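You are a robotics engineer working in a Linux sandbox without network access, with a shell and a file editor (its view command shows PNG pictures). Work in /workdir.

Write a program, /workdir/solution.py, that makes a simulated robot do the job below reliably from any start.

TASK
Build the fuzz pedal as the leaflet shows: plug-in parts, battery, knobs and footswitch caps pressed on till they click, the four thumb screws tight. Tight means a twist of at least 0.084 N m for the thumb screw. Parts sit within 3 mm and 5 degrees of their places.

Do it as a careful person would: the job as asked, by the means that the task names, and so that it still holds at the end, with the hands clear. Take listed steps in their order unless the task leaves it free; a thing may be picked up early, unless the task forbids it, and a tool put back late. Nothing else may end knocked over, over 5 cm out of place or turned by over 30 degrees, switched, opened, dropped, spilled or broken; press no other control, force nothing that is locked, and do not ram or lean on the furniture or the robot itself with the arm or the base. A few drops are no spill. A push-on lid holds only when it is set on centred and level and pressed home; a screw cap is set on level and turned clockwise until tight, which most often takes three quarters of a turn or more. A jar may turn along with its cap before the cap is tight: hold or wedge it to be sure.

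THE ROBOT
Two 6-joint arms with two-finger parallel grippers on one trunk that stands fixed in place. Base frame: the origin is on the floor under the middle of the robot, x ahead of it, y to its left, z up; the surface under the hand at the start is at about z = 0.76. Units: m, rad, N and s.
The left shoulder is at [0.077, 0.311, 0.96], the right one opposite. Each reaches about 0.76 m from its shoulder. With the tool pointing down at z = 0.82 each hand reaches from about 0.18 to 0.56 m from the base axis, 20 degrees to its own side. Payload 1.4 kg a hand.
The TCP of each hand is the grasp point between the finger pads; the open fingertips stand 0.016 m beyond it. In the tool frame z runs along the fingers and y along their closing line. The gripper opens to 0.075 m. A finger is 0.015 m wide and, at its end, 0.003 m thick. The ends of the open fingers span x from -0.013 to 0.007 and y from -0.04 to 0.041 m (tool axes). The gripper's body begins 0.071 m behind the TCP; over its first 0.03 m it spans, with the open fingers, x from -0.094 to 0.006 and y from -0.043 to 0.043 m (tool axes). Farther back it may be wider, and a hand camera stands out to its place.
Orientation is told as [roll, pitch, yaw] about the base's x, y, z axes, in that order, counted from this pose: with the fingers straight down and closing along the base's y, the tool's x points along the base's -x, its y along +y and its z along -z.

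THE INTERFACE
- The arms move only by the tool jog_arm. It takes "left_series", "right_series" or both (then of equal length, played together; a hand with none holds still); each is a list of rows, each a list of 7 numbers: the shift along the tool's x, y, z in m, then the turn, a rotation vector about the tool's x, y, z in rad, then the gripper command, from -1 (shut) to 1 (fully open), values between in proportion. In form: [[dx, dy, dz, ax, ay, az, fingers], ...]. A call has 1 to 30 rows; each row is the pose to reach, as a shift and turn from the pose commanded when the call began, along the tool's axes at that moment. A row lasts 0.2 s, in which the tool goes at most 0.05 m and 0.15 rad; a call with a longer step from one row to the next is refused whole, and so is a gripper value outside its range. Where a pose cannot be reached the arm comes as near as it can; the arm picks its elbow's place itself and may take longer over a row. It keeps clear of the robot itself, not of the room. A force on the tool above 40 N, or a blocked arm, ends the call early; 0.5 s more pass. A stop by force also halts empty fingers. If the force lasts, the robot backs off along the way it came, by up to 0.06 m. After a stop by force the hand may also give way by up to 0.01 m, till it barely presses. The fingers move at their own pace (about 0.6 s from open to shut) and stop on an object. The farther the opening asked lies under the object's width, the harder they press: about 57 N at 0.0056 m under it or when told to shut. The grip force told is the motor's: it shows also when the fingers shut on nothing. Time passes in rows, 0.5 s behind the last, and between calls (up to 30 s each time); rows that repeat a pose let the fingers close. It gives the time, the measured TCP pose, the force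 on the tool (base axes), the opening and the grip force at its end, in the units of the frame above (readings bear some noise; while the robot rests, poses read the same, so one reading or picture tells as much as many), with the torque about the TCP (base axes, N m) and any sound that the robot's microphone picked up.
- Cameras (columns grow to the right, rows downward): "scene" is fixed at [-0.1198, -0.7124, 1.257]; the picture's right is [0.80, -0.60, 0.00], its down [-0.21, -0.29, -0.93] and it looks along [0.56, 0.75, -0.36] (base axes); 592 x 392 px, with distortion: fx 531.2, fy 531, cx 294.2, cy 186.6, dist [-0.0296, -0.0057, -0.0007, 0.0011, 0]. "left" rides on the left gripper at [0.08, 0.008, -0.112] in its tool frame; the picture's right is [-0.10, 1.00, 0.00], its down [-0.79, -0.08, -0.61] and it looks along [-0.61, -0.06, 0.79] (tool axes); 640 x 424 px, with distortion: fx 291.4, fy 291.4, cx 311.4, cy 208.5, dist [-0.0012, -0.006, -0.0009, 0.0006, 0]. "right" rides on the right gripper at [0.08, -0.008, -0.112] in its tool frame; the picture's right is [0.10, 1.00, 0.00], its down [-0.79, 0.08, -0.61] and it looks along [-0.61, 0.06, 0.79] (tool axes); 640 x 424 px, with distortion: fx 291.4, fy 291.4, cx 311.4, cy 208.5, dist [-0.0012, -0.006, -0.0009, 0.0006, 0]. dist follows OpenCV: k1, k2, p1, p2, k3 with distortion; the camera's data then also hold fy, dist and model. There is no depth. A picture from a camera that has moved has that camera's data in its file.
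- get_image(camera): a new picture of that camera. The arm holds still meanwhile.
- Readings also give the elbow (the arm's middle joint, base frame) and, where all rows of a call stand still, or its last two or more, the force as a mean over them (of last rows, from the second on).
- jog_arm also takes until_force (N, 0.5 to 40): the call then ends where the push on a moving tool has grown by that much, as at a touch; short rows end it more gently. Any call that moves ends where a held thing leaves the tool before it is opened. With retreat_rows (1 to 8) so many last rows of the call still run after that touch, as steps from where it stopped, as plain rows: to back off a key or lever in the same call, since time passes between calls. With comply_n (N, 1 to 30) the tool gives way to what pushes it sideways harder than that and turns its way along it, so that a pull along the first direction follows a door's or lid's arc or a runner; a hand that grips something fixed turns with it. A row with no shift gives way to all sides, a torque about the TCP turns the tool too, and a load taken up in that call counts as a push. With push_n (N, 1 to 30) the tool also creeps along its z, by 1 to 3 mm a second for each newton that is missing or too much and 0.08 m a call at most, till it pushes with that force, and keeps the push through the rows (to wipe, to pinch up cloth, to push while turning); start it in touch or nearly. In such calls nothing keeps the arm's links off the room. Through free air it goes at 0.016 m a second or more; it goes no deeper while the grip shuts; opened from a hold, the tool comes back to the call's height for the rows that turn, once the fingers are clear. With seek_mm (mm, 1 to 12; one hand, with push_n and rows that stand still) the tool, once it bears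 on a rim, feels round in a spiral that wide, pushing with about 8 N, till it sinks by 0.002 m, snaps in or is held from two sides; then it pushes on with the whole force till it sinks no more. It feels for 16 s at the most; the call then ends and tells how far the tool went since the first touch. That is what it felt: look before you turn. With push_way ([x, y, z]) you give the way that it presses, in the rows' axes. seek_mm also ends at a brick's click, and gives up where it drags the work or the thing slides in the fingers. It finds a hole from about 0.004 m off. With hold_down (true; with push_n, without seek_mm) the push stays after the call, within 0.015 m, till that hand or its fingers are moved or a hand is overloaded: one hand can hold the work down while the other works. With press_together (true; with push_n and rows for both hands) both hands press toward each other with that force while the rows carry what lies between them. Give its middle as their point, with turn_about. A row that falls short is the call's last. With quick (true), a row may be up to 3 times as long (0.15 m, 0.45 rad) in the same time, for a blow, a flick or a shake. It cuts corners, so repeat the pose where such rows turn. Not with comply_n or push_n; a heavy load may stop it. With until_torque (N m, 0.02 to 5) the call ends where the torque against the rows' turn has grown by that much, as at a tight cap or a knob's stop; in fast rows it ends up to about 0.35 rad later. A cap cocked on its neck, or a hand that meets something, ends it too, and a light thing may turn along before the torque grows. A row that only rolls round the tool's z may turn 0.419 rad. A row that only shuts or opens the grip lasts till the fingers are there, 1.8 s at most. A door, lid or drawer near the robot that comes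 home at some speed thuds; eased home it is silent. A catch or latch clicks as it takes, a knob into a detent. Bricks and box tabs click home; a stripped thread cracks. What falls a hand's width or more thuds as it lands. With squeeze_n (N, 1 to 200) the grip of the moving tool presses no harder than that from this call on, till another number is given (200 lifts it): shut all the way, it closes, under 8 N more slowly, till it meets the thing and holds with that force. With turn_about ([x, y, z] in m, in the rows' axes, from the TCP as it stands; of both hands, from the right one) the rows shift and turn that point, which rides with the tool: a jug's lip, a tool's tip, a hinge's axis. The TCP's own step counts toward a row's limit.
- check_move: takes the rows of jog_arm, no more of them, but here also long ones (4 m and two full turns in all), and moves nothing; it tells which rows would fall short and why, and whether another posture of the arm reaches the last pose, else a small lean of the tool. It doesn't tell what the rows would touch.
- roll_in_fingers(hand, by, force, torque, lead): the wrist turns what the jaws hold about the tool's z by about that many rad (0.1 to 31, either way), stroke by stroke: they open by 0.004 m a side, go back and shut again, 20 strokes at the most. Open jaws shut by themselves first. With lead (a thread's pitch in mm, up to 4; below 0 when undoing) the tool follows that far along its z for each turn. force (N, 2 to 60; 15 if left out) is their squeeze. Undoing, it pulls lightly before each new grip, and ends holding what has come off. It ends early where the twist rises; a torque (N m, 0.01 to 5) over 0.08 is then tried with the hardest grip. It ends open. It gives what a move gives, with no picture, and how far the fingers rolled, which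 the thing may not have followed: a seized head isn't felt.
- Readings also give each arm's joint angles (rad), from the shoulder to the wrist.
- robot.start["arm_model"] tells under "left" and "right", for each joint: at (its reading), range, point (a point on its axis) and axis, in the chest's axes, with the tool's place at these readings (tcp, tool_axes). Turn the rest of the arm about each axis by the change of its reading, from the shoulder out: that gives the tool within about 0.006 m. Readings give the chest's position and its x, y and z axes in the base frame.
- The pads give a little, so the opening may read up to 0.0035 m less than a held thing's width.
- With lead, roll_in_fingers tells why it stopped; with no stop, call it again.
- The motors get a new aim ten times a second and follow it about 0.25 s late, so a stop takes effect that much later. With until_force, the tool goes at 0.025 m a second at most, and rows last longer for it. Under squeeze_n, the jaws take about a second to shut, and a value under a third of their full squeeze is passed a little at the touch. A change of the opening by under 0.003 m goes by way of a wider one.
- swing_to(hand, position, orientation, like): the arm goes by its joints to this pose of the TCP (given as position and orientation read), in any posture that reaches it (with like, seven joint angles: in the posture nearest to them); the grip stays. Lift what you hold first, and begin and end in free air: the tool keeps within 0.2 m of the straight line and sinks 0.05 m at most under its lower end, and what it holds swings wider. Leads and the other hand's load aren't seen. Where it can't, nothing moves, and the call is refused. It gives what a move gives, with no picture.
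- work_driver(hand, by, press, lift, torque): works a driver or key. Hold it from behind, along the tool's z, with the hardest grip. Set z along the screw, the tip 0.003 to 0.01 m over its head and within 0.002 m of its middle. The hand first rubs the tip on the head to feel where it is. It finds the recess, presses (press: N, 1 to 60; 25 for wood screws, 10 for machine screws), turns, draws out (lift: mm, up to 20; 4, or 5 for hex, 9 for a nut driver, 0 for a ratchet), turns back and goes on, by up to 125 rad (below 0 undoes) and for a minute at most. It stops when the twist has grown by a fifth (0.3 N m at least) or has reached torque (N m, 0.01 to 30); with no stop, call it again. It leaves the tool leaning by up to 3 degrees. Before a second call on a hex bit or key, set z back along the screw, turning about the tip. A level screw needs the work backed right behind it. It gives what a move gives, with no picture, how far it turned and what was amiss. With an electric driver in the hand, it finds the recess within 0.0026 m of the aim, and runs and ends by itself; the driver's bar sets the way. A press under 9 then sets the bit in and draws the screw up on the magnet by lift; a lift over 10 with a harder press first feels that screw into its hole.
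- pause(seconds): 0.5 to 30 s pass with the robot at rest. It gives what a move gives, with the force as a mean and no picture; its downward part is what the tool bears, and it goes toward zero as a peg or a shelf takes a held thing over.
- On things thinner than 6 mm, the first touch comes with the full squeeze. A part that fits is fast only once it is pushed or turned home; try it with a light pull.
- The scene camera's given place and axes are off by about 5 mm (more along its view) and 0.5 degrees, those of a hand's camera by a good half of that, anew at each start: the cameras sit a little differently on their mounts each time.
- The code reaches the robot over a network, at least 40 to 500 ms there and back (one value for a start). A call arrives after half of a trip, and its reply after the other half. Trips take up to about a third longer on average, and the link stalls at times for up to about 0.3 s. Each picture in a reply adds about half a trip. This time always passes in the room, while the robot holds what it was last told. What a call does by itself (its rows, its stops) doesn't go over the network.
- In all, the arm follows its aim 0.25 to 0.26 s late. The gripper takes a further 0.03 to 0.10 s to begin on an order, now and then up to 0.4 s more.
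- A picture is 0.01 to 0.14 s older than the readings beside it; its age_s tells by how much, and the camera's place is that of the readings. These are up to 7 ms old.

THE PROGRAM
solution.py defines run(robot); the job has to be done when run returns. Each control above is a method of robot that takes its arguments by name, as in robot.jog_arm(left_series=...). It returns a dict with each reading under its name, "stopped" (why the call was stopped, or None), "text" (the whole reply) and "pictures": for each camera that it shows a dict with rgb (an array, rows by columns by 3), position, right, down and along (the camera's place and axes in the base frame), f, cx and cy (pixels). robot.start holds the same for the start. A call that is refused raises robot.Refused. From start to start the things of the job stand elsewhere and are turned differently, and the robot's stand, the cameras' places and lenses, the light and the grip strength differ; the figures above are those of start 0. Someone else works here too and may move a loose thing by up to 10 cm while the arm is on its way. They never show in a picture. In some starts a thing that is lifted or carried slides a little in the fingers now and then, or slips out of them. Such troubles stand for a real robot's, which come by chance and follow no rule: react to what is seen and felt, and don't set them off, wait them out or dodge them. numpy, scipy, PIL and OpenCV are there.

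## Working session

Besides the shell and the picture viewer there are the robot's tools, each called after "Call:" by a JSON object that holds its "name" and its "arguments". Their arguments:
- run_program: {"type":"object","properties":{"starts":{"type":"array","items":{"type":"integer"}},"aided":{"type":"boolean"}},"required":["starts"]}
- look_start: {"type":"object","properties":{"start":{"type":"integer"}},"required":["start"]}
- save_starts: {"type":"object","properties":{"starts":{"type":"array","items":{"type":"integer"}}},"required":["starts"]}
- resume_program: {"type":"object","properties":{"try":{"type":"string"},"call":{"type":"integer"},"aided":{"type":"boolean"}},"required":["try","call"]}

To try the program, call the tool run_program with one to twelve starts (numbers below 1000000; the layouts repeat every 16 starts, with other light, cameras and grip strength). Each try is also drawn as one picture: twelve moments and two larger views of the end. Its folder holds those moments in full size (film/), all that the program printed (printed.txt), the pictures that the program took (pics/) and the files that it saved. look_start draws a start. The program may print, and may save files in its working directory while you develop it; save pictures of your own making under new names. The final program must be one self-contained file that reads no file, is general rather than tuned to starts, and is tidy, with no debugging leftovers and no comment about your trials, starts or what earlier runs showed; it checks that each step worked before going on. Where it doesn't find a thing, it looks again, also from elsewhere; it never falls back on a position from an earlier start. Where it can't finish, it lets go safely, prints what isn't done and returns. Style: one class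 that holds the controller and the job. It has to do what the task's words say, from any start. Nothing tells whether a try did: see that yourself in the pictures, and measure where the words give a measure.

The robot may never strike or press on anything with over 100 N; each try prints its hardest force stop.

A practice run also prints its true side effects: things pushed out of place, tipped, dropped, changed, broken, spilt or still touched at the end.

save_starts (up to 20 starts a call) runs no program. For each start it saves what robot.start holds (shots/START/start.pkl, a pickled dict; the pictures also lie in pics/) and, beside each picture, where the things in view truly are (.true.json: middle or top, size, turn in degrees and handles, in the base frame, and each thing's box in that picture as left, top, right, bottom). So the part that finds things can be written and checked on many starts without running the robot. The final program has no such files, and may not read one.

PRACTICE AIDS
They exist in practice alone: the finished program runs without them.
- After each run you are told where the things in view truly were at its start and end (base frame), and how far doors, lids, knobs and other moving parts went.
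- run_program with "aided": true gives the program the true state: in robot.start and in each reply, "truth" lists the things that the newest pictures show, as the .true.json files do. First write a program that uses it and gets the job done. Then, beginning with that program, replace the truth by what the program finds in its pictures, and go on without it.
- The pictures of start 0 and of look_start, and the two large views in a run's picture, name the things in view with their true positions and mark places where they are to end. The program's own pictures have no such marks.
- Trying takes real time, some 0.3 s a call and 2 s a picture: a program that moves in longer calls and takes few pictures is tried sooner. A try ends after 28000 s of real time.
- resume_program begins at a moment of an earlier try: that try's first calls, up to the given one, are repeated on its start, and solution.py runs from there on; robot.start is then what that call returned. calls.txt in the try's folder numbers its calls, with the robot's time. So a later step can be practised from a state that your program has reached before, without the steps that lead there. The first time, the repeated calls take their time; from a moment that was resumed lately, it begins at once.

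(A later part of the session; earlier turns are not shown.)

View /workdir/runs/015_start1/film.png

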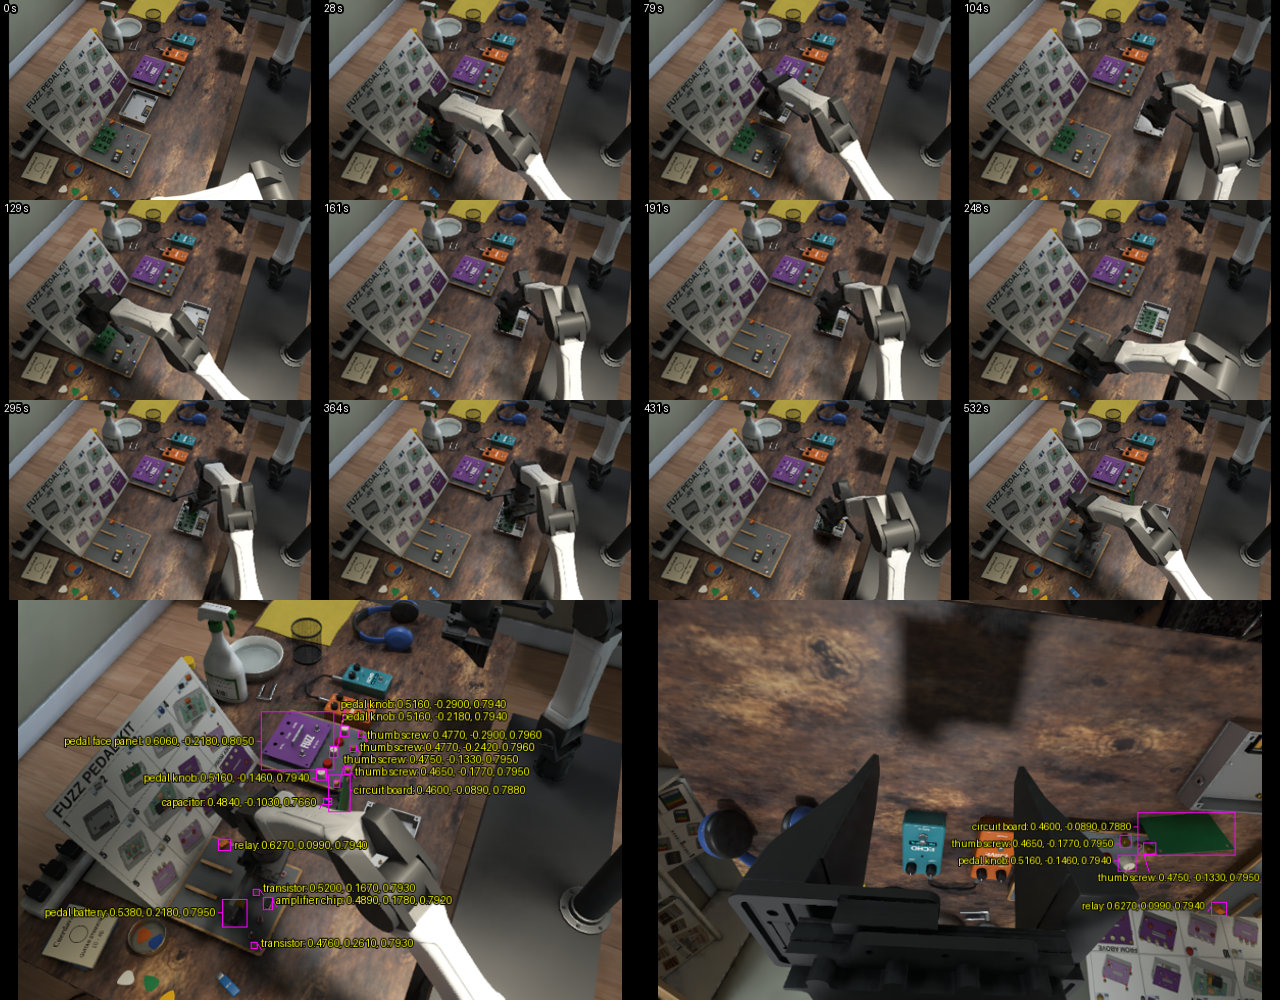

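```bash
cd /workdir/dev; cat > zoom.py <<'E'
# raw crops around the fingertips: zoom.py run out call call ...
from runner import *
import glob
calls=read_calls(glob.glob(f'/workdir/runs/{sys.argv[1]}*')[0]); ims=[]; n0=int(os.environ.get('N0',0)); R=int(os.environ.get('R',45))
for c in sys.argv[3:]:
    r=unpack(calls[int(c)-n0][2]); (side,p),=r['pictures'].items(); v=make_view(p)
    cx,cy=int(v.centre[0])+(-0 if side=='left' else 0),int(v.centre[1])-22
    im=(255*(np.clip(v.rgb[cy-R:cy+R,cx-R:cx+R,::-1],0,255)/255)**0.5).astype(np.uint8)
    ims.append(cv2.resize(im,(360,360),interpolation=cv2.INTER_CUBIC)[::-1,::-1])
tile(ims,4,'/workdir/v/'+sys.argv[2]+'.png')
E
python3 zoom.py 015_start1 z1 115 127 135 156 198 202 113 113 2>&1 | tail -1; python3 zoom.py 015_start1 z1 115 127 135 156 198 202 147 118;  python3 zoom.py 015_start2 z2 103 105 109 121; python3 - <<'E'
from runner import *
tile([cv2.imread('/workdir/v/z1.png'),cv2.imread('/workdir/v/z2.png')],1,'/workdir/v/z3.png')
E
```

```text
ValueError: not enough values to unpack (expected 1, got 0)
```

View /workdir/v/z3.png

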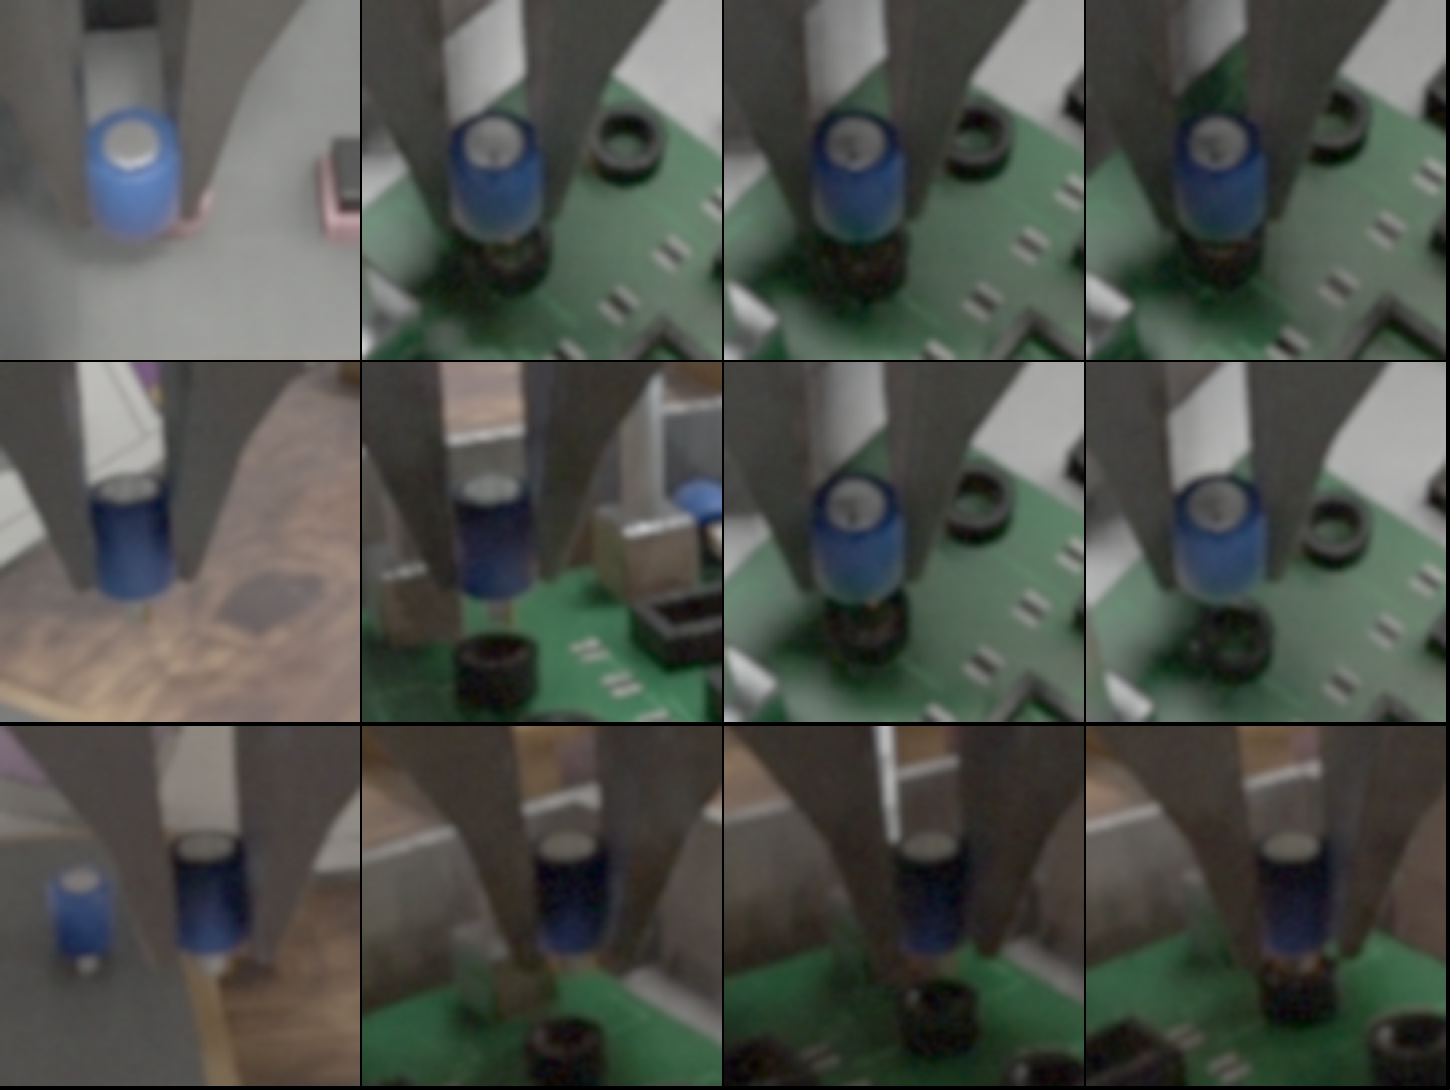

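```bash
cd /workdir/dev; python3 - <<'E'
from tr import *
for run,rng in (('015_start1',range(210,219)),('015_start2',range(130,138))):
  a=read_calls('/workdir/runs/'+run); arm=make_arm(unpack(a[0][2]),'left'); print(arm.limits.T)
  cmd=P.read_pose(a[0][2],'left')
  for i,(n,kw,r) in enumerate(a):
    if n=='jog_arm' and 'left_series' in kw:
        row=np.array(kw['left_series'][-1]); cmd=cmd@nudged(np.eye(4),row[:6])
        if i in rng: print(i,joints_for(arm,P.read_pose(r,'left')),joints_for(arm,cmd),[ (k[:22],r[k]) for k in r if 'reach' in k])
    if n=='swing_to': print('swing',i)
E
```

```text
[[-3.02 -1.54 -0.21 -1.3  -1.54 -2.06]
 [ 2.58  2.06  2.81  1.78  1.54  2.06]]
210 [-0.91  0.5   1.81  0.32 -0.35 -0.64] [-0.9   0.52  1.82  0.28 -0.34 -0.63] []
211 [-0.91  0.5   1.81  0.31 -0.35 -0.64] [-0.9   0.53  1.83  0.27 -0.34 -0.64] []
212 [-0.91  0.5   1.81  0.31 -0.35 -0.63] [-0.91  0.53  1.83  0.36 -0.33 -0.64] []
213 [-0.91  0.5   1.81  0.31 -0.35 -0.64] [-0.91  0.55  1.85  0.4  -0.31 -0.64] []
214 [-0.91  0.51  1.81  0.31 -0.35 -0.64] [-0.91  0.57  1.86  0.44 -0.3  -0.64] [('left hand out of reach', "row 2 (row 2: the arm would meet the robot's body; short by 0.008 m and 0.035 rad)")]
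215 [-0.91  0.51  1.81  0.31 -0.35 -0.64] [-0.91  0.6   1.88  0.47 -0.28 -0.63] [('left hand out of reach', "row 1 (row 1: the arm would meet the robot's body; short by 0.007 m and 0.017 rad)")]
216 [-0.91  0.51  1.81  0.31 -0.35 -0.64] [-0.91  0.62  1.89  0.51 -0.26 -0.63] [('left hand out of reach', "row 1 (row 1: the arm would meet the robot's body; short by 0.007 m and 0.017 rad)")]
217 [-0.91  0.51  1.81  0.31 -0.35 -0.64] [-0.91  0.64  1.91  0.55 -0.25 -0.63] [('left hand out of reach', "row 1 (row 1: the arm would meet the robot's body; short by 0.005 m and 0.017 rad)")]
218 [-0.91  0.51  1.81  0.31 -0.35 -0.64] [-0.91  0.66  1.92  0.59 -0.23 -0.63] [('left hand out of reach', "row 1 (row 1: the arm would meet the robot's body; short by 0.005 m and 0.017 rad)")]
[[-3.02 -1.54 -0.21 -1.3  -1.54 -2.06]
 [ 2.58  2.06  2.81  1.78  1.54  2.06]]
130 [-0.98  0.61  1.63  0.38 -0.29 -0.4 ] [-0.98  0.63  1.63  0.36 -0.3  -0.4 ] []
131 [-0.98  0.61  1.63  0.38 -0.29 -0.39] [-0.98  0.64  1.66  0.44 -0.28 -0.4 ] []
132 [-0.98  0.61  1.63  0.39 -0.29 -0.4 ] [-0.98  0.66  1.67  0.48 -0.27 -0.39] []
133 [-0.98  0.62  1.63  0.39 -0.29 -0.39] [-0.98  0.69  1.69  0.53 -0.25 -0.39] []
134 [-0.98  0.62  1.63  0.39 -0.29 -0.39] [-0.98  0.72  1.7   0.57 -0.24 -0.39] [('left hand out of reach', "row 3 (row 3: the arm would meet the robot's body; short by 0.008 m and 0.017 rad)")]
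135 [-0.98  0.62  1.63  0.39 -0.29 -0.39] [-0.98  0.74  1.72  0.61 -0.23 -0.39] [('left hand out of reach', "row 1 (row 1: the arm would meet the robot's body; short by 0.007 m and 0.017 rad)")]
136 [-0.98  0.62  1.63  0.39 -0.29 -0.39] [-0.98  0.76  1.73  0.65 -0.22 -0.39] [('left hand out of reach', "row 1 (row 1: the arm would meet the robot's body; short by 0.006 m and 0.017 rad)")]
137 [-0.98  0.62  1.63  0.39 -0.29 -0.39] [-0.98  0.79  1.75  0.69 -0.21 -0.39] [('left hand out of reach', "row 1 (row 1: the arm would meet the robot's body; short by 0.005 m and 0.017 rad)")]
```

```bash
cd /workdir/dev; cat > x7.py <<'E'
from tr import *
def run(robot):
    b=PedalBuilder(robot)
    for h in b.hands:
      for yaw,lean in ((-0.9,0),(-0.9,0.5),(0.5,0)):
        if h is b.right: yaw=-yaw
        out=[]
        for y in (-0.08,0.0):
          for x in (0.22,0.24,0.26,0.28,0.3):
            poses=[frame((x,y,z),leaning(yaw,lean)) for z in np.arange(0.86,0.68,-0.01)]
            rows=[[*step_between(np.eye(4),inverse(h.command)@p).tolist(),-1] for p in poses]
            r=robot.check_move(**{h.side+'_series':rows}); t=r['text']
            m=re.search(r'row (\d+)',t); out.append(f"{x},{y}:"+(f"{poses[int(m.group(1))-1][2,3]:.2f}"+('B' if 'body' in t else '?') if m else 'ok'))
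        print(h.side,yaw,lean,*out)
    print(t[:400])
E
sed -i 's/from x6/from x7/' ../solution.py
```

```text
(no output)
```

Call:
{"name": "run_program", "arguments": {"starts": [1]}}

```text
start 1: the program ran to its end; ended at 16 s after 60 calls; force stops 0; side effects: none; picture: runs/016_start1/film.png
truly, at the start (base frame, m): circuit board middle [0.618, 0.178, 0.817], turned -90.0 degrees; pedal face panel middle [0.606, -0.218, 0.805], turned -90.0 degrees; transistor middle [0.476, 0.261, 0.793], turned -51.0 degrees; transistor middle [0.52, 0.167, 0.793], turned 82.0 degrees; capacitor middle [0.581, 0.097, 0.795], turned -20.0 degrees; capacitor middle [0.468, 0.217, 0.795], turned 33.0 degrees; amplifier chip middle [0.489, 0.178, 0.792], turned -90.0 degrees; relay middle [0.627, 0.099, 0.794], turned 63.0 degrees; pedal battery middle [0.538, 0.218, 0.795], turned -86.0 degrees; thumb screw middle [0.475, -0.133, 0.795], turned -81.0 degrees; thumb screw middle [0.465, -0.177, 0.795], turned -8.0 degrees; thumb screw middle [0.477, -0.242, 0.796], turned 180.0 degrees; thumb screw middle [0.477, -0.29, 0.796], turned 180.0 degrees; pedal knob middle [0.516, -0.146, 0.794], turned -90.0 degrees; pedal knob middle [0.516, -0.218, 0.794], turned -40.0 degrees; pedal knob middle [0.516, -0.29, 0.794], turned 10.0 degrees
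truly, at the end (base frame, m): circuit board middle [0.618, 0.178, 0.817], turned -90.0 degrees; pedal face panel middle [0.606, -0.218, 0.805], turned -90.0 degrees; transistor middle [0.476, 0.261, 0.793], turned -51.0 degrees; transistor middle [0.52, 0.167, 0.793], turned 82.0 degrees; capacitor middle [0.581, 0.097, 0.795], turned -20.0 degrees; capacitor middle [0.468, 0.217, 0.795], turned 33.0 degrees; amplifier chip middle [0.489, 0.178, 0.792], turned -90.0 degrees; relay middle [0.627, 0.099, 0.794], turned 63.0 degrees; pedal battery middle [0.538, 0.218, 0.795], turned -86.0 degrees; thumb screw middle [0.475, -0.133, 0.795], turned -81.0 degrees; thumb screw middle [0.465, -0.177, 0.795], turned -8.0 degrees; thumb screw middle [0.477, -0.242, 0.796], turned 180.0 degrees; thumb screw middle [0.477, -0.29, 0.796], turned 180.0 degrees; pedal knob middle [0.516, -0.146, 0.794], turned -90.0 degrees; pedal knob middle [0.516, -0.218, 0.794], turned -40.0 degrees; pedal knob middle [0.516, -0.29, 0.794], turned 10.0 degrees
left -0.9 0 0.22,-0.08:0.74B 0.24,-0.08:ok 0.26,-0.08:ok 0.28,-0.08:ok 0.3,-0.08:ok 0.22,0.0:0.74B 0.24,0.0:ok 0.26,0.0:ok 0.28,0.0:ok 0.3,0.0:ok
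left -0.9 0.5 0.22,-0.08:0.82B 0.24,-0.08:0.80B 0.26,-0.08:ok 0.28,-0.08:ok 0.3,-0.08:ok 0.22,0.0:0.82B 0.24,0.0:0.80B 0.26,0.0:ok 0.28,0.0:ok 0.3,0.0:ok
left 0.5 0 0.22,-0.08:0.75B 0.24,-0.08:0.75B 0.26,-0.08:0.72B 0.28,-0.08:ok 0.3,-0.08:ok 0.22,0.0:0.75B 0.24,0.0:0.74B 0.26,0.0:0.72B 0.28,0.0:ok 0.3,0.0:ok
right 0.9 0 0.22,-0.08:0.74B 0.24,-0.08:ok 0.26,-0.08:ok 0.28,-0.08:ok 0.3,-0.08:ok 0.22,0.0:0.74B 0.24,0.0:ok 0.26,0.0:ok 0.28,0.0:ok 0.3,0.0:ok
right 0.9 0.5 0.22,-0.08:0.82B 0.24,-0.08:0.80B 0.26,-0.08:ok 0.28,-0.08:ok 0.3,-0.08:ok 0.22,0.0:0.82B 0.24,0.0:0.80B 0.26,0.0:ok 0.28,0.0:ok 0.3,0.0:ok
right -0.5 0 0.22,-0.08:0.75B 0.24,-0.08:0.75B 0.26,-0.08:0.73B 0.28,-0.08:ok 0.3,-0.08:ok 0.22,0.0:0.75B 0.24,0.0:0.75B 0.26,0.0:0.73B 0.28,0.0:ok 0.3,0.0:ok
every row is in reach
```

```bash
cd /workdir/dev; python3 - <<'E'
from ed import *
sub('f_move','''            if reply["stopped"] or "push_n" in options:''','''            if reply["stopped"] or "push_n" in options or "out of reach" in reply["text"]:''',
'''        commands, here, ways, run = [], hand.joints, np.zeros(6, int), np.zeros(6)
''','''        if hand.adrift:
            self.regain(hand)
        commands, here, ways, run = [], hand.joints, np.zeros(6, int), np.zeros(6)
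''','''        if hand.adrift:
            self.regain(hand)
        start, end =''','''        start, end =''',
'''        give = arm_jacobian(''','''        if hand.adrift:
            self.regain(hand)
        give = arm_jacobian(''')
sub('g_handle','if "click" in self.push','if "snap" in self.push')
sub('c_const','BENCH = (0.33, -0.045)','BENCHES = {"left": (0.36, 0.02), "right": (0.355, -0.085)}')
sub('h_job','frame((*BENCH, self','frame((*BENCHES[hand.side], self','''        for place in (frame((BENCH[0] + 0.05, *box.pose[1:3, 3])), goal):''','''        for place in (frame((min(0.385, box.pose[0, 3]), *box.pose[1:3, 3])), goal):''')
E
cat > x8.py <<'E'
from tr import *
import x6
def check_hold(b,h):
    if h.held.name in DECKS:
        b.loosen(h.held,doubt(0.2,0.6,1,0.5)); b.look(h,h.held)
    else: b.look(h)
P.check_hold=check_hold
K=[0]
def enter(b,h,seat):
    t=h.held; S.seat=seat; S.detail=True
    b.travel(h,b.hold_over(h,seat,seat.depth+12*MM)); b.aim(h,seat); b.line_up(h,seat,seat.depth+4*MM); b.aim(h,seat)
    off=1.5*MM*about_z(K[0]*2.4)[:2,0]*(t.name!='board'); K[0]+=1; say(b,'offset',off*1000)
    b.line_up(h,seat,seat.depth+1.8*MM,off)
    b.glide(h,b.hold_over(h,seat,seat.depth-3*MM,off),pace=0.001,learning=0)
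    if t.name=='board' and b.miss(seat,t)[2]<seat.depth-2*MM: return
    c0=b.robot.last['clock']
    r=b.jog(h,[h.command]*3,push_n=8 if t.name=='board' else 14,seek_mm=4,push_way=(h.command[:3,:3].T@-UP).tolist())
    say(b,'SEEK',round(r['clock']-c0,1),mi(b,seat,t),v3(h.force),round(h.width*1000,1)); seat.snapped='snap' in r['text']
    b.relax(h); say(b,'relaxed',mi(b,seat,t),v3(h.force))
P.enter=enter
def install(b,h,seat):
    t=seat.thing=next(each for each in b.things if each.name==seat.name and each.parent is not seat.base)
    b.take(h,t,seat); b.enter(h,seat)
    if b.miss(seat,t)[2]>seat.depth-1.5*MM: say(b,'NOT IN')
    elif seat.force and not seat.snapped: b.press(h,t.pose[:3,3],22)
    elif not seat.force: b.glide(h,b.hold_over(h,seat,-2*MM),pace=0.002,learning=0)
    b.let_go(h,seat.base); b.tour(h,b.viewpoints(h,t,2),t)
P.install=install
def run(robot):
    b=PedalBuilder(Logged(robot))
    try: b.prepare(); checkpoint(b,'prepared')
    except Setback as e: say(b,'SETBACK',e); return
    for i,s in enumerate(b.inner):
        say(b,'=====',s.name,i,f'cpu {time.process_time():.0f}')
        try: b.install(b.left,s)
        except Setback as e:
            say(b,'SETBACK',e); checkpoint(b,'setback'); b.left.held=None
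            if s.thing.parent is b.left: return
            b.relax(b.left,0.02); s.thing.name+=''
E
sed -i 's/from x7/from x8/' ../solution.py; python3 -c "import x8"; sed -n '/^ 226/,$p' ../runs/015_start1/printed.txt | head; python3 zoom.py 015_start1 z1 229 231 233 235; ls ../runs/015_start2/*.jpg | wc -l; grep -c . ../runs/015_start2/calls.txt
```

```text
 226 tour capacitor s0.29 n39 u1.6 ; capacitor s0.64 n38 u10.3 [32.3 -41.0 72.3][0.0 -14.1 3.2]
CK 226 capacitor
 226 ===== chip 3 cpu 68
 233 cand chip 11 s0.66 c0.74 [491.9 184.6 786.8] t1 [11, 10, 8]
 233 plan chip direct contact [-0.0 -0.7 10.4] w 10.7 lean 7 8
 251 SETBACK the fingers did not close on the chip
CK 251 setback
11
169Traceback (most recent call last):
  File "/workdir/dev/zoom.py", line 6, in <module>
    r=unpack(calls[int(c)-n0][2]); (side,p),=r['pictures'].items(); v=make_view(p)
                                   ^^^^^^^^^
ValueError: not enough values to unpack (expected 1, got 0)
```

Call:
{"name": "run_program", "arguments": {"starts": [1,2,4]}}

```text
start 1: the program ran to its end; ended at 949 s after 408 calls; force stops 0; side effects: none; picture: runs/017_start1/film.png
truly, at the start (base frame, m): circuit board middle [0.618, 0.178, 0.817], turned -90.0 degrees; pedal face panel middle [0.606, -0.218, 0.805], turned -90.0 degrees; transistor middle [0.476, 0.261, 0.793], turned -51.0 degrees; transistor middle [0.52, 0.167, 0.793], turned 82.0 degrees; capacitor middle [0.581, 0.097, 0.795], turned -20.0 degrees; capacitor middle [0.468, 0.217, 0.795], turned 33.0 degrees; amplifier chip middle [0.489, 0.178, 0.792], turned -90.0 degrees; relay middle [0.627, 0.099, 0.794], turned 63.0 degrees; pedal battery middle [0.538, 0.218, 0.795], turned -86.0 degrees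; thumb screw middle [0.475, -0.133, 0.795], turned -81.0 degrees; thumb screw middle [0.465, -0.177, 0.795], turned -8.0 degrees; thumb screw middle [0.477, -0.242, 0.796], turned 180.0 degrees; thumb screw middle [0.477, -0.29, 0.796], turned 180.0 degrees; pedal knob middle [0.516, -0.146, 0.794], turned -90.0 degrees; pedal knob middle [0.516, -0.218, 0.794], turned -40.0 degrees; pedal knob middle [0.516, -0.29, 0.794], turned 10.0 degrees
truly, at the end (base frame, m): circuit board middle [0.376, 0.016, 0.792], turned -90.0 degrees; pedal face panel middle [0.606, -0.218, 0.805], turned -90.0 degrees; transistor middle [0.352, -0.015, 0.782], turned -165.0 degrees; transistor middle [0.353, 0.048, 0.784], turned 66.0 degrees; capacitor middle [0.377, 0.047, 0.784], turned 56.0 degrees; capacitor middle [0.375, -0.015, 0.784], turned -90.0 degrees; amplifier chip middle [0.353, 0.016, 0.78], turned -90.0 degrees; relay middle [0.379, 0.012, 0.787], turned 92.0 degrees; pedal battery middle [0.356, 0.212, 0.769], turned 89.0 degrees; thumb screw middle [0.475, -0.133, 0.795], turned -81.0 degrees; thumb screw middle [0.465, -0.177, 0.795], turned -8.0 degrees; thumb screw middle [0.477, -0.242, 0.796], turned 180.0 degrees; thumb screw middle [0.477, -0.29, 0.796], turned 180.0 degrees; pedal knob middle [0.516, -0.146, 0.794], turned -90.0 degrees; pedal knob middle [0.516, -0.218, 0.794], turned -40.0 degrees; pedal knob middle [0.516, -0.29, 0.794], turned 10.0 degrees
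0.2 -0.0 0.9]
 292  aim board s0.57 n341 u1.5 transistor unseen [0.3 -1.7 10.4][-1.1 0.0 0.4]
 292 offset [ 1.27 -0.8 ]
 300  lined 8 [1.3 -1.1 7.0][-0.1 0.2 0.2]
 301   down [0.6 -1.0 4.6][-0.0 0.1 -0.0] [0.5 -0.5 3.8]
 302   !! stopped in row 3 (left hand): it sank and bears again, or is held from two sides; the commanded pose is now the measured one the left tool went since the first touch: [-0.0002, 0.0, -0.0025] heard: snap stopped in row 3 (left hand): it sank and bears again, or is held from two sides; the commanded pose is now the measured one
 302 SEEK 3.5 [1.3 0.5 1.0][0.6 -1.0 -0.4] [-0.1 0.0 -0.2] 9.1
 304 relaxed [1.1 0.4 0.8][0.6 -1.0 -0.4] [-1.5 1.5 0.1]
 313 tour transistor s0.67 n38 u0.9 ; transistor s0.48 n39 u2.5 [0.8 0.2 0.2][2.7 -1.4 -0.0]
 313 ===== transistor 6 cpu 73
 320 cand transistor 15 s0.51 c0.49 [524.5 174.0 783.5] t1 [13, 8, 7]
 320 plan transistor direct contact [0.0 0.0 9.8] w 9.5 lean 1 0
 328 gripped 8.7 pre: transistor s0.54 n39 u1.1 calls 8
 330 lifted 8.7 transistor unseen [-0.3 -0.0 19.9]
 332  aim board s0.66 n394 u3.3 transistor unseen [-1.2 -0.3 18.6][-0.2 -0.1 -0.0]
 334  lined 2 [-0.3 -0.1 9.3][0.1 -0.1 1.2]
 335  aim board s0.67 n377 u2.2 transistor unseen [-0.1 0.1 9.6][0.1 -0.1 1.2]
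 335 offset [-0.39  1.45]
 339  lined 4 [-0.7 1.3 7.1][0.3 0.3 1.1]
 340   down [-0.0 0.7 4.2][0.0 -0.1 -0.1] [-0.7 -0.2 1.6]
 341   !! None the left tool went since the first touch: [-0.0003, -0.0002, -0.0001]
 341 SEEK 17.8 [-0.9 -1.0 -0.4][-3.2 -1.5 -0.8] [-2.9 3.4 10.6] 8.6
 343 relaxed [-0.6 -2.0 1.2][-3.5 -1.6 -0.8] [-0.9 2.1 2.7]
 344   push 6 [-0.6 -1.4 0.8][-3.3 -1.6 -0.8] [1.0 0.0 5.2]
 345   push 10 [-1.0 -0.3 0.3][-3.1 -1.4 -0.7] [-0.8 -0.3 9.3]
 346   push 14 [-0.7 0.5 -0.1][-2.9 -1.6 -0.7] [-0.6 1.0 12.4]
 347   push 18 [-1.3 1.1 -0.6][-2.7 -1.4 -0.7] [-1.4 0.7 15.9]
 348   push 22 [-1.7 1.7 -1.2][-2.5 -1.2 -0.7] [-1.1 -0.3 20.6]
 357 tour transistor s0.65 n41 u3.8 ; transistor s0.68 n38 u2.6 [0.8 -0.4 1.9][-4.4 0.3 0.1]
 357 ===== battery 7 cpu 87
 364 cand battery 18 s0.44 c0.25 [560.0 216.8 784.3] t2 [13, 12, 10]
 364 plan battery REST [360.   200.   760.56] yaw 0.0 tilt 0.0 contact [0.0 1.5 12.9] w 25.4 lean 9 8
 377 gripped 25.8 pre: battery s0.46 n83 u3.7 calls 13
 379 lifted 25.8 battery unseen [-4.2 -0.0 22.2]
 394 cand battery 15 s0.50 c0.12 [360.2 197.6 760.3] t1 [13, 12, 10]
 394 plan battery direct contact [0.2 0.9 16.4] w 46.8 lean 9 8
 407 SETBACK the fingers did not close on the battery
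CK 407 setback

start 2: the program ran to its end; ended at 747 s after 331 calls; force stops 0; side effects: none; picture: runs/017_start2/film.png
truly, at the start (base frame, m): circuit board middle [0.618, 0.178, 0.817], turned -90.0 degrees; pedal face panel middle [0.606, -0.218, 0.805], turned -90.0 degrees; transistor middle [0.489, 0.246, 0.794], turned -90.0 degrees; transistor middle [0.489, 0.144, 0.794], turned -90.0 degrees; capacitor middle [0.555, 0.09, 0.795], turned 70.0 degrees; capacitor middle [0.609, 0.106, 0.795], turned -58.0 degrees; amplifier chip middle [0.645, 0.264, 0.791], turned -127.0 degrees; relay middle [0.538, 0.13, 0.795], turned -90.0 degrees; pedal battery middle [0.536, 0.232, 0.795], turned -40.0 degrees; thumb screw middle [0.477, -0.146, 0.796], turned -180.0 degrees; thumb screw middle [0.477, -0.194, 0.796], turned -180.0 degrees; thumb screw middle [0.477, -0.242, 0.796], turned -180.0 degrees; thumb screw middle [0.477, -0.29, 0.796], turned -180.0 degrees; pedal knob middle [0.516, -0.146, 0.794], turned -90.0 degrees; pedal knob middle [0.516, -0.218, 0.794], turned -40.0 degrees; pedal knob middle [0.516, -0.29, 0.794], turned 10.0 degrees
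truly, at the end (base frame, m): circuit board middle [0.365, 0.026, 0.792], turned -90.0 degrees; pedal face panel middle [0.606, -0.218, 0.805], turned -90.0 degrees; transistor middle [0.343, -0.003, 0.783], turned 79.0 degrees; transistor middle [0.438, 0.093, 0.794], turned -86.0 degrees; capacitor middle [0.365, 0.057, 0.784], turned 83.0 degrees; capacitor middle [0.365, -0.005, 0.786], turned -97.0 degrees; amplifier chip middle [0.342, 0.026, 0.781], turned -90.0 degrees; relay middle [0.365, 0.026, 0.783], turned -90.0 degrees; pedal battery middle [0.48, 0.114, 0.795], turned -38.0 degrees; thumb screw middle [0.477, -0.146, 0.796], turned -180.0 degrees; thumb screw middle [0.477, -0.194, 0.796], turned -180.0 degrees; thumb screw middle [0.477, -0.242, 0.796], turned -180.0 degrees; thumb screw middle [0.477, -0.29, 0.796], turned -180.0 degrees; pedal knob middle [0.516, -0.146, 0.794], turned -90.0 degrees; pedal knob middle [0.516, -0.218, 0.794], turned -40.0 degrees; pedal knob middle [0.516, -0.29, 0.794], turned 10.0 degrees
]
 219 plan relay direct contact [0.1 0.0 14.6] w 19.7 lean 22 23
 232 gripped 19.0 pre: relay s0.93 n46 u2.4 calls 13
 234 lifted 18.6 relay unseen [7.1 -0.0 24.6]
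 236  aim board s0.63 n384 u2.2 relay unseen [-1.0 -1.1 17.5][-0.2 -0.1 0.3]
 244  lined 8 [0.6 -0.1 9.3][0.4 -0.3 -1.3]
 245  aim board s0.63 n362 u1.8 relay unseen [0.8 0.1 9.5][0.4 -0.4 -1.3]
 245 offset [-1.48 -0.26]
 253  lined 8 [-1.2 -0.4 7.6][-0.4 -0.2 0.2]
 254   down [-1.1 -0.3 5.0][-0.2 -0.1 0.2] [-1.2 0.7 2.6]
 255   !! stopped in row 3 (left hand): it sank and bears again, or is held from two sides; the commanded pose is now the measured one the left tool went since the first touch: [0.0001, 0.0, -0.0033] heard: snap stopped in row 3 (left hand): it sank and bears again, or is held from two sides; the commanded pose is now the measured one
 255 SEEK 3.3 [-0.2 -0.6 0.5][-0.1 -0.2 -0.2] [0.4 -0.5 1.1] 18.6
 257 relaxed [-0.3 -0.5 0.4][-0.0 -0.2 -0.3] [-1.1 1.1 -0.9]
 266 tour relay s0.73 n45 u2.2 ; relay s0.70 n43 u2.8 [0.4 0.1 0.2][1.2 -2.4 0.9]
 266 ===== transistor 5 cpu 56
 273 cand transistor 24 s0.64 c0.60 [501.5 242.7 785.4] t1 [23, 23, 23]
 273 plan transistor direct contact [0.0 0.0 9.8] w 9.5 lean 1 0
 281 gripped 10.2 pre: transistor s0.60 n40 u1.9 calls 8
 283 lifted 9.9 transistor unseen [5.5 -0.0 18.1]
 286  aim board s0.57 n319 u1.5 transistor unseen [0.1 -0.5 17.6][0.0 -0.1 0.1]
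 287  lined 1 [-0.3 0.1 9.4][0.1 -0.0 -0.2]
 288  aim board s0.54 n323 u2.1 transistor unseen [-0.2 0.3 9.1][0.1 0.0 -0.2]
 288 offset [ 1.27 -0.8 ]
 296  lined 8 [0.5 0.5 7.8][0.8 0.8 -3.9]
 297   down [0.6 0.3 6.5][0.3 0.0 -0.2] [-0.7 0.5 3.8]
 298   !! None the left tool went since the first touch: [0.0, -0.0003, -0.0016]
 298 SEEK 17.7 [1.8 1.3 3.3][0.8 -1.0 1.2] [-2.5 0.4 9.9] 8.4
 300 relaxed [0.8 0.9 3.8][0.9 -0.9 1.1] [-2.3 -0.6 2.0]
 301   push 6 [0.2 0.6 3.1][0.7 -0.7 1.1] [0.5 0.2 5.3]
 302   push 10 [-0.1 1.0 2.8][0.8 -0.7 1.1] [2.1 -2.9 10.0]
 303   push 14 [-0.2 1.1 2.9][0.9 -0.7 1.1] [1.3 -1.5 13.7]
 304   push 18 [-0.5 1.3 2.7][0.9 -0.6 1.1] [0.6 -0.7 18.2]
 305   push 22 [-0.8 1.7 1.8][0.9 -0.5 1.0] [1.1 -2.2 21.5]
 313 tour transistor s0.89 n27 u3.0 ; transistor s0.46 n40 u2.6 [0.7 1.9 2.5][-2.9 3.7 1.0]
 313 ===== transistor 6 cpu 76
 321 cand transistor -2 s0.05 c0.15 [503.8 125.6 786.4] t2 [-2, -3, -3]
 321 SETBACK the transistor is not where it was
CK 321 setback
 322 ===== battery 7 cpu 79
 330 cand battery  []
 330 SETBACK the battery is not where it was
CK 330 setback

start 4: the program crashed; ended at 701 s after 290 calls; force stops 0; side effects: none; picture: runs/017_start4/film.png
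truly, at the start (base frame, m): circuit board middle [0.582, 0.197, 0.817], turned -93.0 degrees; pedal face panel middle [0.633, -0.212, 0.805], turned -91.0 degrees; transistor middle [0.435, 0.242, 0.793], turned 80.0 degrees; transistor middle [0.475, 0.124, 0.793], turned -80.0 degrees; capacitor middle [0.594, 0.116, 0.795], turned -92.0 degrees; amplifier chip middle [0.604, 0.277, 0.791], turned -144.0 degrees; relay middle [0.443, 0.281, 0.794], turned -92.0 degrees; pedal battery middle [0.492, 0.272, 0.795], turned -49.0 degrees; thumb screw middle [0.503, -0.152, 0.795], turned 180.0 degrees; thumb screw middle [0.504, -0.187, 0.796], turned 179.0 degrees; thumb screw middle [0.497, -0.224, 0.795], turned 167.0 degrees; thumb screw middle [0.49, -0.277, 0.795], turned 72.0 degrees; pedal knob middle [0.543, -0.139, 0.794], turned -91.0 degrees; pedal knob middle [0.543, -0.211, 0.794], turned -41.0 degrees; pedal knob middle [0.542, -0.283, 0.794], turned 9.0 degrees; footswitch cap middle [0.543, -0.175, 0.791], turned -91.0 degrees
truly, at the end (base frame, m): circuit board middle [0.404, 0.024, 0.792], turned -90.0 degrees; pedal face panel middle [0.633, -0.212, 0.805], turned -91.0 degrees; transistor middle [0.381, 0.055, 0.783], turned 36.0 degrees; transistor middle [0.381, -0.007, 0.781], turned 129.0 degrees; capacitor middle [0.404, -0.007, 0.784], turned 148.0 degrees; capacitor middle [0.404, 0.055, 0.783], turned -86.0 degrees; amplifier chip middle [0.604, 0.277, 0.791], turned -144.0 degrees; relay middle [0.404, 0.023, 0.783], turned -91.0 degrees; pedal battery middle [0.492, 0.272, 0.795], turned -49.0 degrees; thumb screw middle [0.503, -0.152, 0.795], turned 180.0 degrees; thumb screw middle [0.504, -0.187, 0.796], turned 179.0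 degrees; thumb screw middle [0.497, -0.224, 0.795], turned 167.0 degrees; thumb screw middle [0.49, -0.277, 0.795], turned 72.0 degrees; pedal knob middle [0.543, -0.139, 0.794], turned -91.0 degrees; pedal knob middle [0.543, -0.211, 0.794], turned -41.0 degrees; pedal knob middle [0.542, -0.283, 0.794], turned 9.0 degrees
rst touch: [-0.0001, 0.0, -0.0029] heard: snap stopped in row 3 (left hand): it sank and bears again, or is held from two sides; the commanded pose is now the measured one
 239 SEEK 3.7 [-0.1 0.4 1.1][0.1 -0.3 0.2] [0.7 -0.3 1.9] 9.1
 241 relaxed [-0.1 0.5 1.2][0.1 -0.3 0.2] [1.0 -1.1 -0.6]
 249 tour transistor s0.64 n39 u1.6 ; transistor s0.55 n39 u1.2 [0.8 -0.0 0.1][0.5 -1.4 0.6]
 249 ===== transistor 6 cpu 66
 256 cand transistor 24 s0.56 c0.64 [421.5 241.0 788.3] t2 [24, 13, 12]
 256 plan transistor direct contact [0.0 0.0 9.8] w 9.5 lean 3 0
 264 gripped 8.7 pre: transistor s0.45 n43 u2.2 calls 8
 266 lifted 8.7 transistor unseen [-0.4 0.0 19.5]
 268  aim board s0.56 n318 u1.0 transistor unseen [-3.6 -3.1 14.8][-0.1 -0.1 -0.2]
 269  lined 1 [-0.0 -0.1 9.6][-0.0 -0.0 0.1]
 270  aim board s0.55 n260 u1.5 transistor unseen [1.0 0.9 9.2][-0.2 0.1 0.4]
 270 offset [ 1.27 -0.8 ]
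 275  lined 5 [1.2 -0.9 7.5][-0.2 0.2 2.1]
 276   down [0.6 -0.9 4.5][0.1 0.1 0.5] [-0.2 0.3 2.3]
 277   !! None the left tool went since the first touch: [0.0, -0.0004, -0.0006]
 277 SEEK 18.2 [1.7 -0.0 -0.4][1.4 -1.2 -0.1] [0.8 -0.5 9.6] 8.9
 279 relaxed [1.7 0.7 0.9][1.6 -1.2 -0.2] [0.8 -0.8 0.3]
 280   push 6 [1.5 0.3 0.1][1.5 -1.1 -0.2] [-0.8 0.0 5.8]
 281   push 10 [1.4 -0.2 -0.1][1.3 -1.1 -0.2] [2.9 -2.3 8.7]
 282   push 14 [1.1 -0.4 -1.1][1.3 -1.0 -0.2] [-1.1 -0.3 13.7]
 283   push 18 [0.6 -0.5 -1.8][1.3 -0.9 -0.2] [0.3 -1.1 16.5]
 284   push 22 [0.3 -1.2 -2.5][1.1 -0.8 -0.2] [-0.5 -0.3 19.7]
Traceback (most recent call last):
  File "/workdir/dev/x8.py", line 35, in run
    try: b.install(b.left,s)
         ~~~~~~~~~^^^^^^^^^^
  File "/workdir/dev/x8.py", line 27, in install
    b.let_go(h,seat.base); b.tour(h,b.viewpoints(h,t,2),t)
                           ~~~~~~^^^^^^^^^^^^^^^^^^^^^^^^^
  File "/workdir/dev/tr.py", line 23, in g
    r=f(b,*a,**k)
  File "/tmp/prog_3092.py", line 1297, in tour
    self.look(hand, *things)
    ~~~~~~~~~^^^^^^^^^^^^^^^
  File "/tmp/prog_3092.py", line 829, in look
    self.measure(view, hand)
    ~~~~~~~~~~~~^^^^^^^^^^^^
  File "/tmp/prog_3092.py", line 859, in measure
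    step = carried(axes=thing.parent.pose[:3, :3]).T @ step
                        ^^^^^^^^^^^^^^^^^
AttributeError: 'NoneType' object has no attribute 'pose'
```

```bash
cd /workdir/runs; for s in 1 2 4; do echo "== $s"; grep -E "=====|SEEK|tour|SETBACK|  down|plan|NOT IN|push 22|snap|cand" 017_start$s/printed.txt | sed -e 's/!! .*heard: snap.*/SNAP/' | awk 'NR>9' | cut -c1-125 | head -42; done
```

```text
== 1
  41 tour enclosure s0.77 n315 u3.6 ; enclosure s0.63 n367 u5.2 [360.18  21.61 762.04] yaw 0.0 tilt 0.2
  41 ===== board 0 cpu 41
  41 plan board direct contact [22.3 0.0 8.5] w 11.4 lean 38 37
  66   down [-0.4 0.5 3.4][0.0 0.2 0.1] [-0.8 1.7 -0.3]
  67   down [0.1 0.0 0.4][-0.1 0.1 0.1] [-1.2 0.4 3.4]
  76 tour board s0.69 n457 u0.7 ; board s0.63 n400 u3.0 [0.2 -0.2 -0.3][-0.1 -0.2 -0.3]
  76 ===== capacitor 1 cpu 43
  83 cand capacitor 38 s0.69 c0.74 [471.8 223.2 784.7] t1 [38, 28, 14]
  83 plan capacitor direct contact [0.0 0.0 11.8] w 10.6 lean 1 0
 114   down [0.3 -0.2 5.3][-0.4 -0.3 0.4] [0.3 -0.4 1.9]
 115 SEEK 18.0 [1.2 1.1 -0.1][0.1 -2.2 -0.0] [-0.5 -3.0 10.7] 9.7
 122   push 22 [-1.2 1.1 -1.4][0.1 -2.1 0.0] [-0.3 0.9 20.5]
 131 tour capacitor s0.59 n38 u2.8 ; capacitor s0.71 n39 u1.1 [-0.8 -0.7 1.5][-4.3 1.1 -0.4]
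 131 ===== capacitor 2 cpu 50
 138 cand capacitor 37 s0.71 c0.71 [586.3 104.6 783.9] t1 [36, 28, 12]
 138 plan capacitor direct contact [0.0 0.0 13.2] w 10.6 lean 29 30
 161   down [0.6 -1.1 5.8][-0.1 -0.1 0.1] [-1.4 2.0 3.6]
 162   SNAP
 162 SEEK 3.2 [1.3 -0.1 0.8][0.6 -0.1 -0.5] [0.4 -0.2 -0.1] 9.2
 173 tour capacitor s1.13 n29 u3.5 ; capacitor s0.76 n39 u2.4 [-0.0 0.3 0.5][0.9 -0.1 -0.3]
 173 ===== chip 3 cpu 53
 180 cand chip 31 s0.74 c0.69 [493.2 185.0 784.4] t2 [31, 31, 31]
 180 plan chip direct contact [-0.2 0.0 10.4] w 19.7 lean 2 0
 206   down [0.3 0.9 4.6][0.1 -0.2 -0.1] [-0.8 0.6 1.8]
 207   SNAP
 207 SEEK 3.5 [-0.7 -0.6 -0.1][-0.8 0.2 -0.7] [-0.4 -0.2 0.6] 18.8
 218 tour chip s0.38 n30 u1.5 ; chip s0.64 n37 u1.5 [-0.6 -0.2 0.2][-0.3 3.7 -0.2]
 218 ===== relay 4 cpu 57
 224 cand relay 45 s0.75 c0.47 [632.2 106.8 783.9] t1 [45, 45, 45]
 224 plan relay direct contact [0.3 -0.0 14.6] w 19.7 lean 38 37
 247   down [-0.1 -1.2 5.5][-0.1 -0.1 -0.0] [-2.2 -0.2 3.3]
 248 SEEK 17.5 [2.2 -4.1 3.4][-7.6 -8.4 2.7] [-1.7 2.3 10.7] 19.1
 250 NOT IN
 258 tour relay s0.98 n27 u3.6 ; relay s0.56 n53 u4.7 [6.7 -6.5 5.2][-3.1 -8.4 2.9]
 258 ===== transistor 5 cpu 61
 265 cand transistor 16 s0.49 c0.37 [479.4 268.1 784.8] t0 [16, 3, 2]
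 265 plan transistor direct contact [0.0 0.0 9.8] w 9.5 lean 0 1
 301   down [0.6 -1.0 4.6][-0.0 0.1 -0.0] [0.5 -0.5 3.8]
 302   SNAP
 302 SEEK 3.5 [1.3 0.5 1.0][0.6 -1.0 -0.4] [-0.1 0.0 -0.2] 9.1
 313 tour transistor s0.67 n38 u0.9 ; transistor s0.48 n39 u2.5 [0.8 0.2 0.2][2.7 -1.4 -0.0]
 313 ===== transistor 6 cpu 73
== 2
  42 tour enclosure s0.73 n323 u3.3 ; enclosure s0.57 n369 u4.0 [359.34  20.57 761.54] yaw 0.1 tilt 0.1
  42 ===== board 0 cpu 38
  42 plan board direct contact [22.3 0.0 8.5] w 11.4 lean 38 37
  73   down [-0.6 0.1 3.6][0.2 0.2 -0.0] [0.1 -0.4 0.4]
  74   down [-0.5 0.1 -0.0][0.0 0.1 -0.0] [-0.9 -0.7 3.2]
  83 tour board s0.64 n461 u0.5 ; board s0.58 n391 u2.4 [-0.8 0.4 0.1][0.2 -0.7 -0.2]
  83 ===== capacitor 1 cpu 40
  90 cand capacitor 28 s0.56 c0.67 [623.5 101.4 787.0] t1 [28, 21, 9]
  90 plan capacitor direct contact [0.0 0.0 12.6] w 10.6 lean 37 38
 112   down [1.7 -1.6 5.9][-0.6 -0.6 0.0] [-0.5 -0.4 2.7]
 113   SNAP
 113 SEEK 2.1 [1.9 -2.1 2.3][-0.8 -0.8 -0.0] [-1.1 0.4 0.4] 9.4
 124 tour capacitor s1.01 n31 u3.2 ; capacitor s0.62 n39 u2.3 [0.3 -1.0 1.3][-1.5 -0.9 0.1]
 124 ===== capacitor 2 cpu 44
 131 cand capacitor 29 s0.61 c0.62 [569.3 85.2 785.1] t1 [29, 22, 10]
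 131 plan capacitor direct contact [0.0 0.0 13.4] w 10.6 lean 23 23
 154   down [0.2 -0.4 4.7][0.2 -0.1 0.0] [-1.6 1.4 2.0]
 155   SNAP
 155 SEEK 3.2 [0.6 -0.7 -0.5][0.2 -0.1 -0.5] [-0.6 -0.5 -0.2] 9.3
 165 tour capacitor s1.02 n37 u1.1 ; capacitor s0.64 n39 u2.0 [-0.3 0.0 0.4][1.4 1.2 -0.7]
 165 ===== chip 3 cpu 49
 171 cand chip 31 s0.44 c0.79 [659.3 260.5 784.0] t0 [31, 31, 30]
 171 plan chip direct contact [0.4 -0.0 9.3] w 19.7 lean 38 38
 193   down [1.1 0.2 5.2][0.1 -0.2 0.2] [-1.4 -0.1 3.9]
 194 SEEK 17.5 [2.9 0.7 1.7][-0.4 -1.2 0.3] [-3.8 1.6 10.8] 18.8
 203   push 22 [0.5 0.6 1.0][-0.2 -0.8 0.0] [1.3 -0.6 8.2]
 213 tour chip s0.35 n36 u2.1 ; chip s0.63 n39 u3.2 [0.2 1.9 0.1][-0.5 0.5 -1.2]
 213 ===== relay 4 cpu 52
 219 cand relay 54 s0.82 c0.66 [551.9 125.8 785.3] t0 [54, 54, 54]
 219 plan relay direct contact [0.1 0.0 14.6] w 19.7 lean 22 23
 254   down [-1.1 -0.3 5.0][-0.2 -0.1 0.2] [-1.2 0.7 2.6]
 255   SNAP
 255 SEEK 3.3 [-0.2 -0.6 0.5][-0.1 -0.2 -0.2] [0.4 -0.5 1.1] 18.6
 266 tour relay s0.73 n45 u2.2 ; relay s0.70 n43 u2.8 [0.4 0.1 0.2][1.2 -2.4 0.9]
 266 ===== transistor 5 cpu 56
 273 cand transistor 24 s0.64 c0.60 [501.5 242.7 785.4] t1 [23, 23, 23]
 273 plan transistor direct contact [0.0 0.0 9.8] w 9.5 lean 1 0
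 297   down [0.6 0.3 6.5][0.3 0.0 -0.2] [-0.7 0.5 3.8]
 298 SEEK 17.7 [1.8 1.3 3.3][0.8 -1.0 1.2] [-2.5 0.4 9.9] 8.4
 305   push 22 [-0.8 1.7 1.8][0.9 -0.5 1.0] [1.1 -2.2 21.5]
 313 tour transistor s0.89 n27 u3.0 ; transistor s0.46 n40 u2.6 [0.7 1.9 2.5][-2.9 3.7 1.0]
 313 ===== transistor 6 cpu 76
== 4
  42 tour enclosure s0.27 n348 u3.1 ; enclosure s0.26 n315 u3.6 [361.04  19.85 760.04] yaw -0.3 tilt 0.0
  42 ===== board 0 cpu 37
  42 plan board direct contact [22.8 0.0 8.5] w 11.4 lean 22 23
  67   down [0.5 0.4 3.9][-0.4 0.1 0.2] [0.6 0.0 0.5]
  68   down [0.3 0.4 -0.2][-0.1 0.1 0.3] [-0.6 -0.2 1.8]
  77 tour board s0.66 n464 u0.6 ; board s0.59 n394 u1.8 [-0.1 0.5 -0.0][0.0 -0.4 0.2]
  77 ===== capacitor 1 cpu 39
  84 cand capacitor 31 s0.63 c0.64 [533.7 286.5 786.0] t0 [31, 22, 11]
  84 plan capacitor direct contact [0.0 0.0 11.8] w 10.6 lean 1 1
 101   down [-0.2 0.2 5.0][-0.3 -0.3 0.6] [0.4 -0.9 3.3]
 102   SNAP
 102 SEEK 3.9 [0.9 1.4 2.0][0.0 -1.0 0.5] [-0.2 -0.6 1.0] 9.4
 113 tour capacitor s0.55 n38 u1.6 ; capacitor s0.83 n39 u3.2 [-0.7 0.3 1.6][2.3 0.1 0.4]
 113 ===== capacitor 2 cpu 46
 120 cand capacitor 33 s0.68 c0.63 [581.7 113.4 786.2] t0 [33, 23, 9]
 120 plan capacitor direct contact [0.0 0.0 13.9] w 10.6 lean 23 23
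 147   down [1.2 -1.7 4.8][-0.1 -0.3 -0.3] [-0.3 0.2 4.1]
 148   SNAP
 148 SEEK 3.3 [1.5 -1.6 0.7][-0.1 -0.3 0.1] [-0.8 -0.7 0.9] 9.4
 158 tour capacitor s0.93 n39 u1.9 ; capacitor s0.72 n39 u1.1 [-0.3 0.2 0.4][0.9 1.6 0.5]
 158 ===== chip 3 cpu 50
 165 cand chip 7 s0.48 c0.10 [485.5 151.8 800.8] t179 [7, 2, 2]
 165 SETBACK the chip is not where it was
 166 ===== relay 4 cpu 52
 174 cand relay 61 s0.70 c0.74 [431.0 280.9 788.6] t1 [60, 59, 59]
 174 plan relay direct contact [-0.0 0.0 13.9] w 19.7 lean 1 1
 193   down [0.1 1.7 5.3][0.1 -0.0 0.2] [-5.2 3.3 0.6]
 194   SNAP
 194 SEEK 4.3 [-0.7 -0.3 0.4][-0.7 0.7 -0.2] [-0.6 -0.4 1.4] 19.0
 205 tour relay s0.83 n45 u1.8 ; relay s0.81 n47 u2.6 [0.3 0.3 0.1][0.7 -0.8 0.7]
 205 ===== transistor 5 cpu 55
 211 cand transistor 15 s0.46 c0.31 [461.7 121.1 789.3] t1 [13, 6, 5]
 211 plan transistor direct contact [0.0 0.0 11.3] w 9.5 lean 7 8
 238   down [-0.3 -0.1 5.1][0.1 0.0 0.2] [1.6 -1.2 3.9]
 239   SNAP
 239 SEEK 3.7 [-0.1 0.4 1.1][0.1 -0.3 0.2] [0.7 -0.3 1.9] 9.1
 249 tour transistor s0.64 n39 u1.6 ; transistor s0.55 n39 u1.2 [0.8 -0.0 0.1][0.5 -1.4 0.6]
 249 ===== transistor 6 cpu 66
 256 cand transistor 24 s0.56 c0.64 [421.5 241.0 788.3] t2 [24, 13, 12]
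 256 plan transistor direct contact [0.0 0.0 9.8] w 9.5 lean 3 0
 276   down [0.6 -0.9 4.5][0.1 0.1 0.5] [-0.2 0.3 2.3]
 277 SEEK 18.2 [1.7 -0.0 -0.4][1.4 -1.2 -0.1] [0.8 -0.5 9.6] 8.9
```

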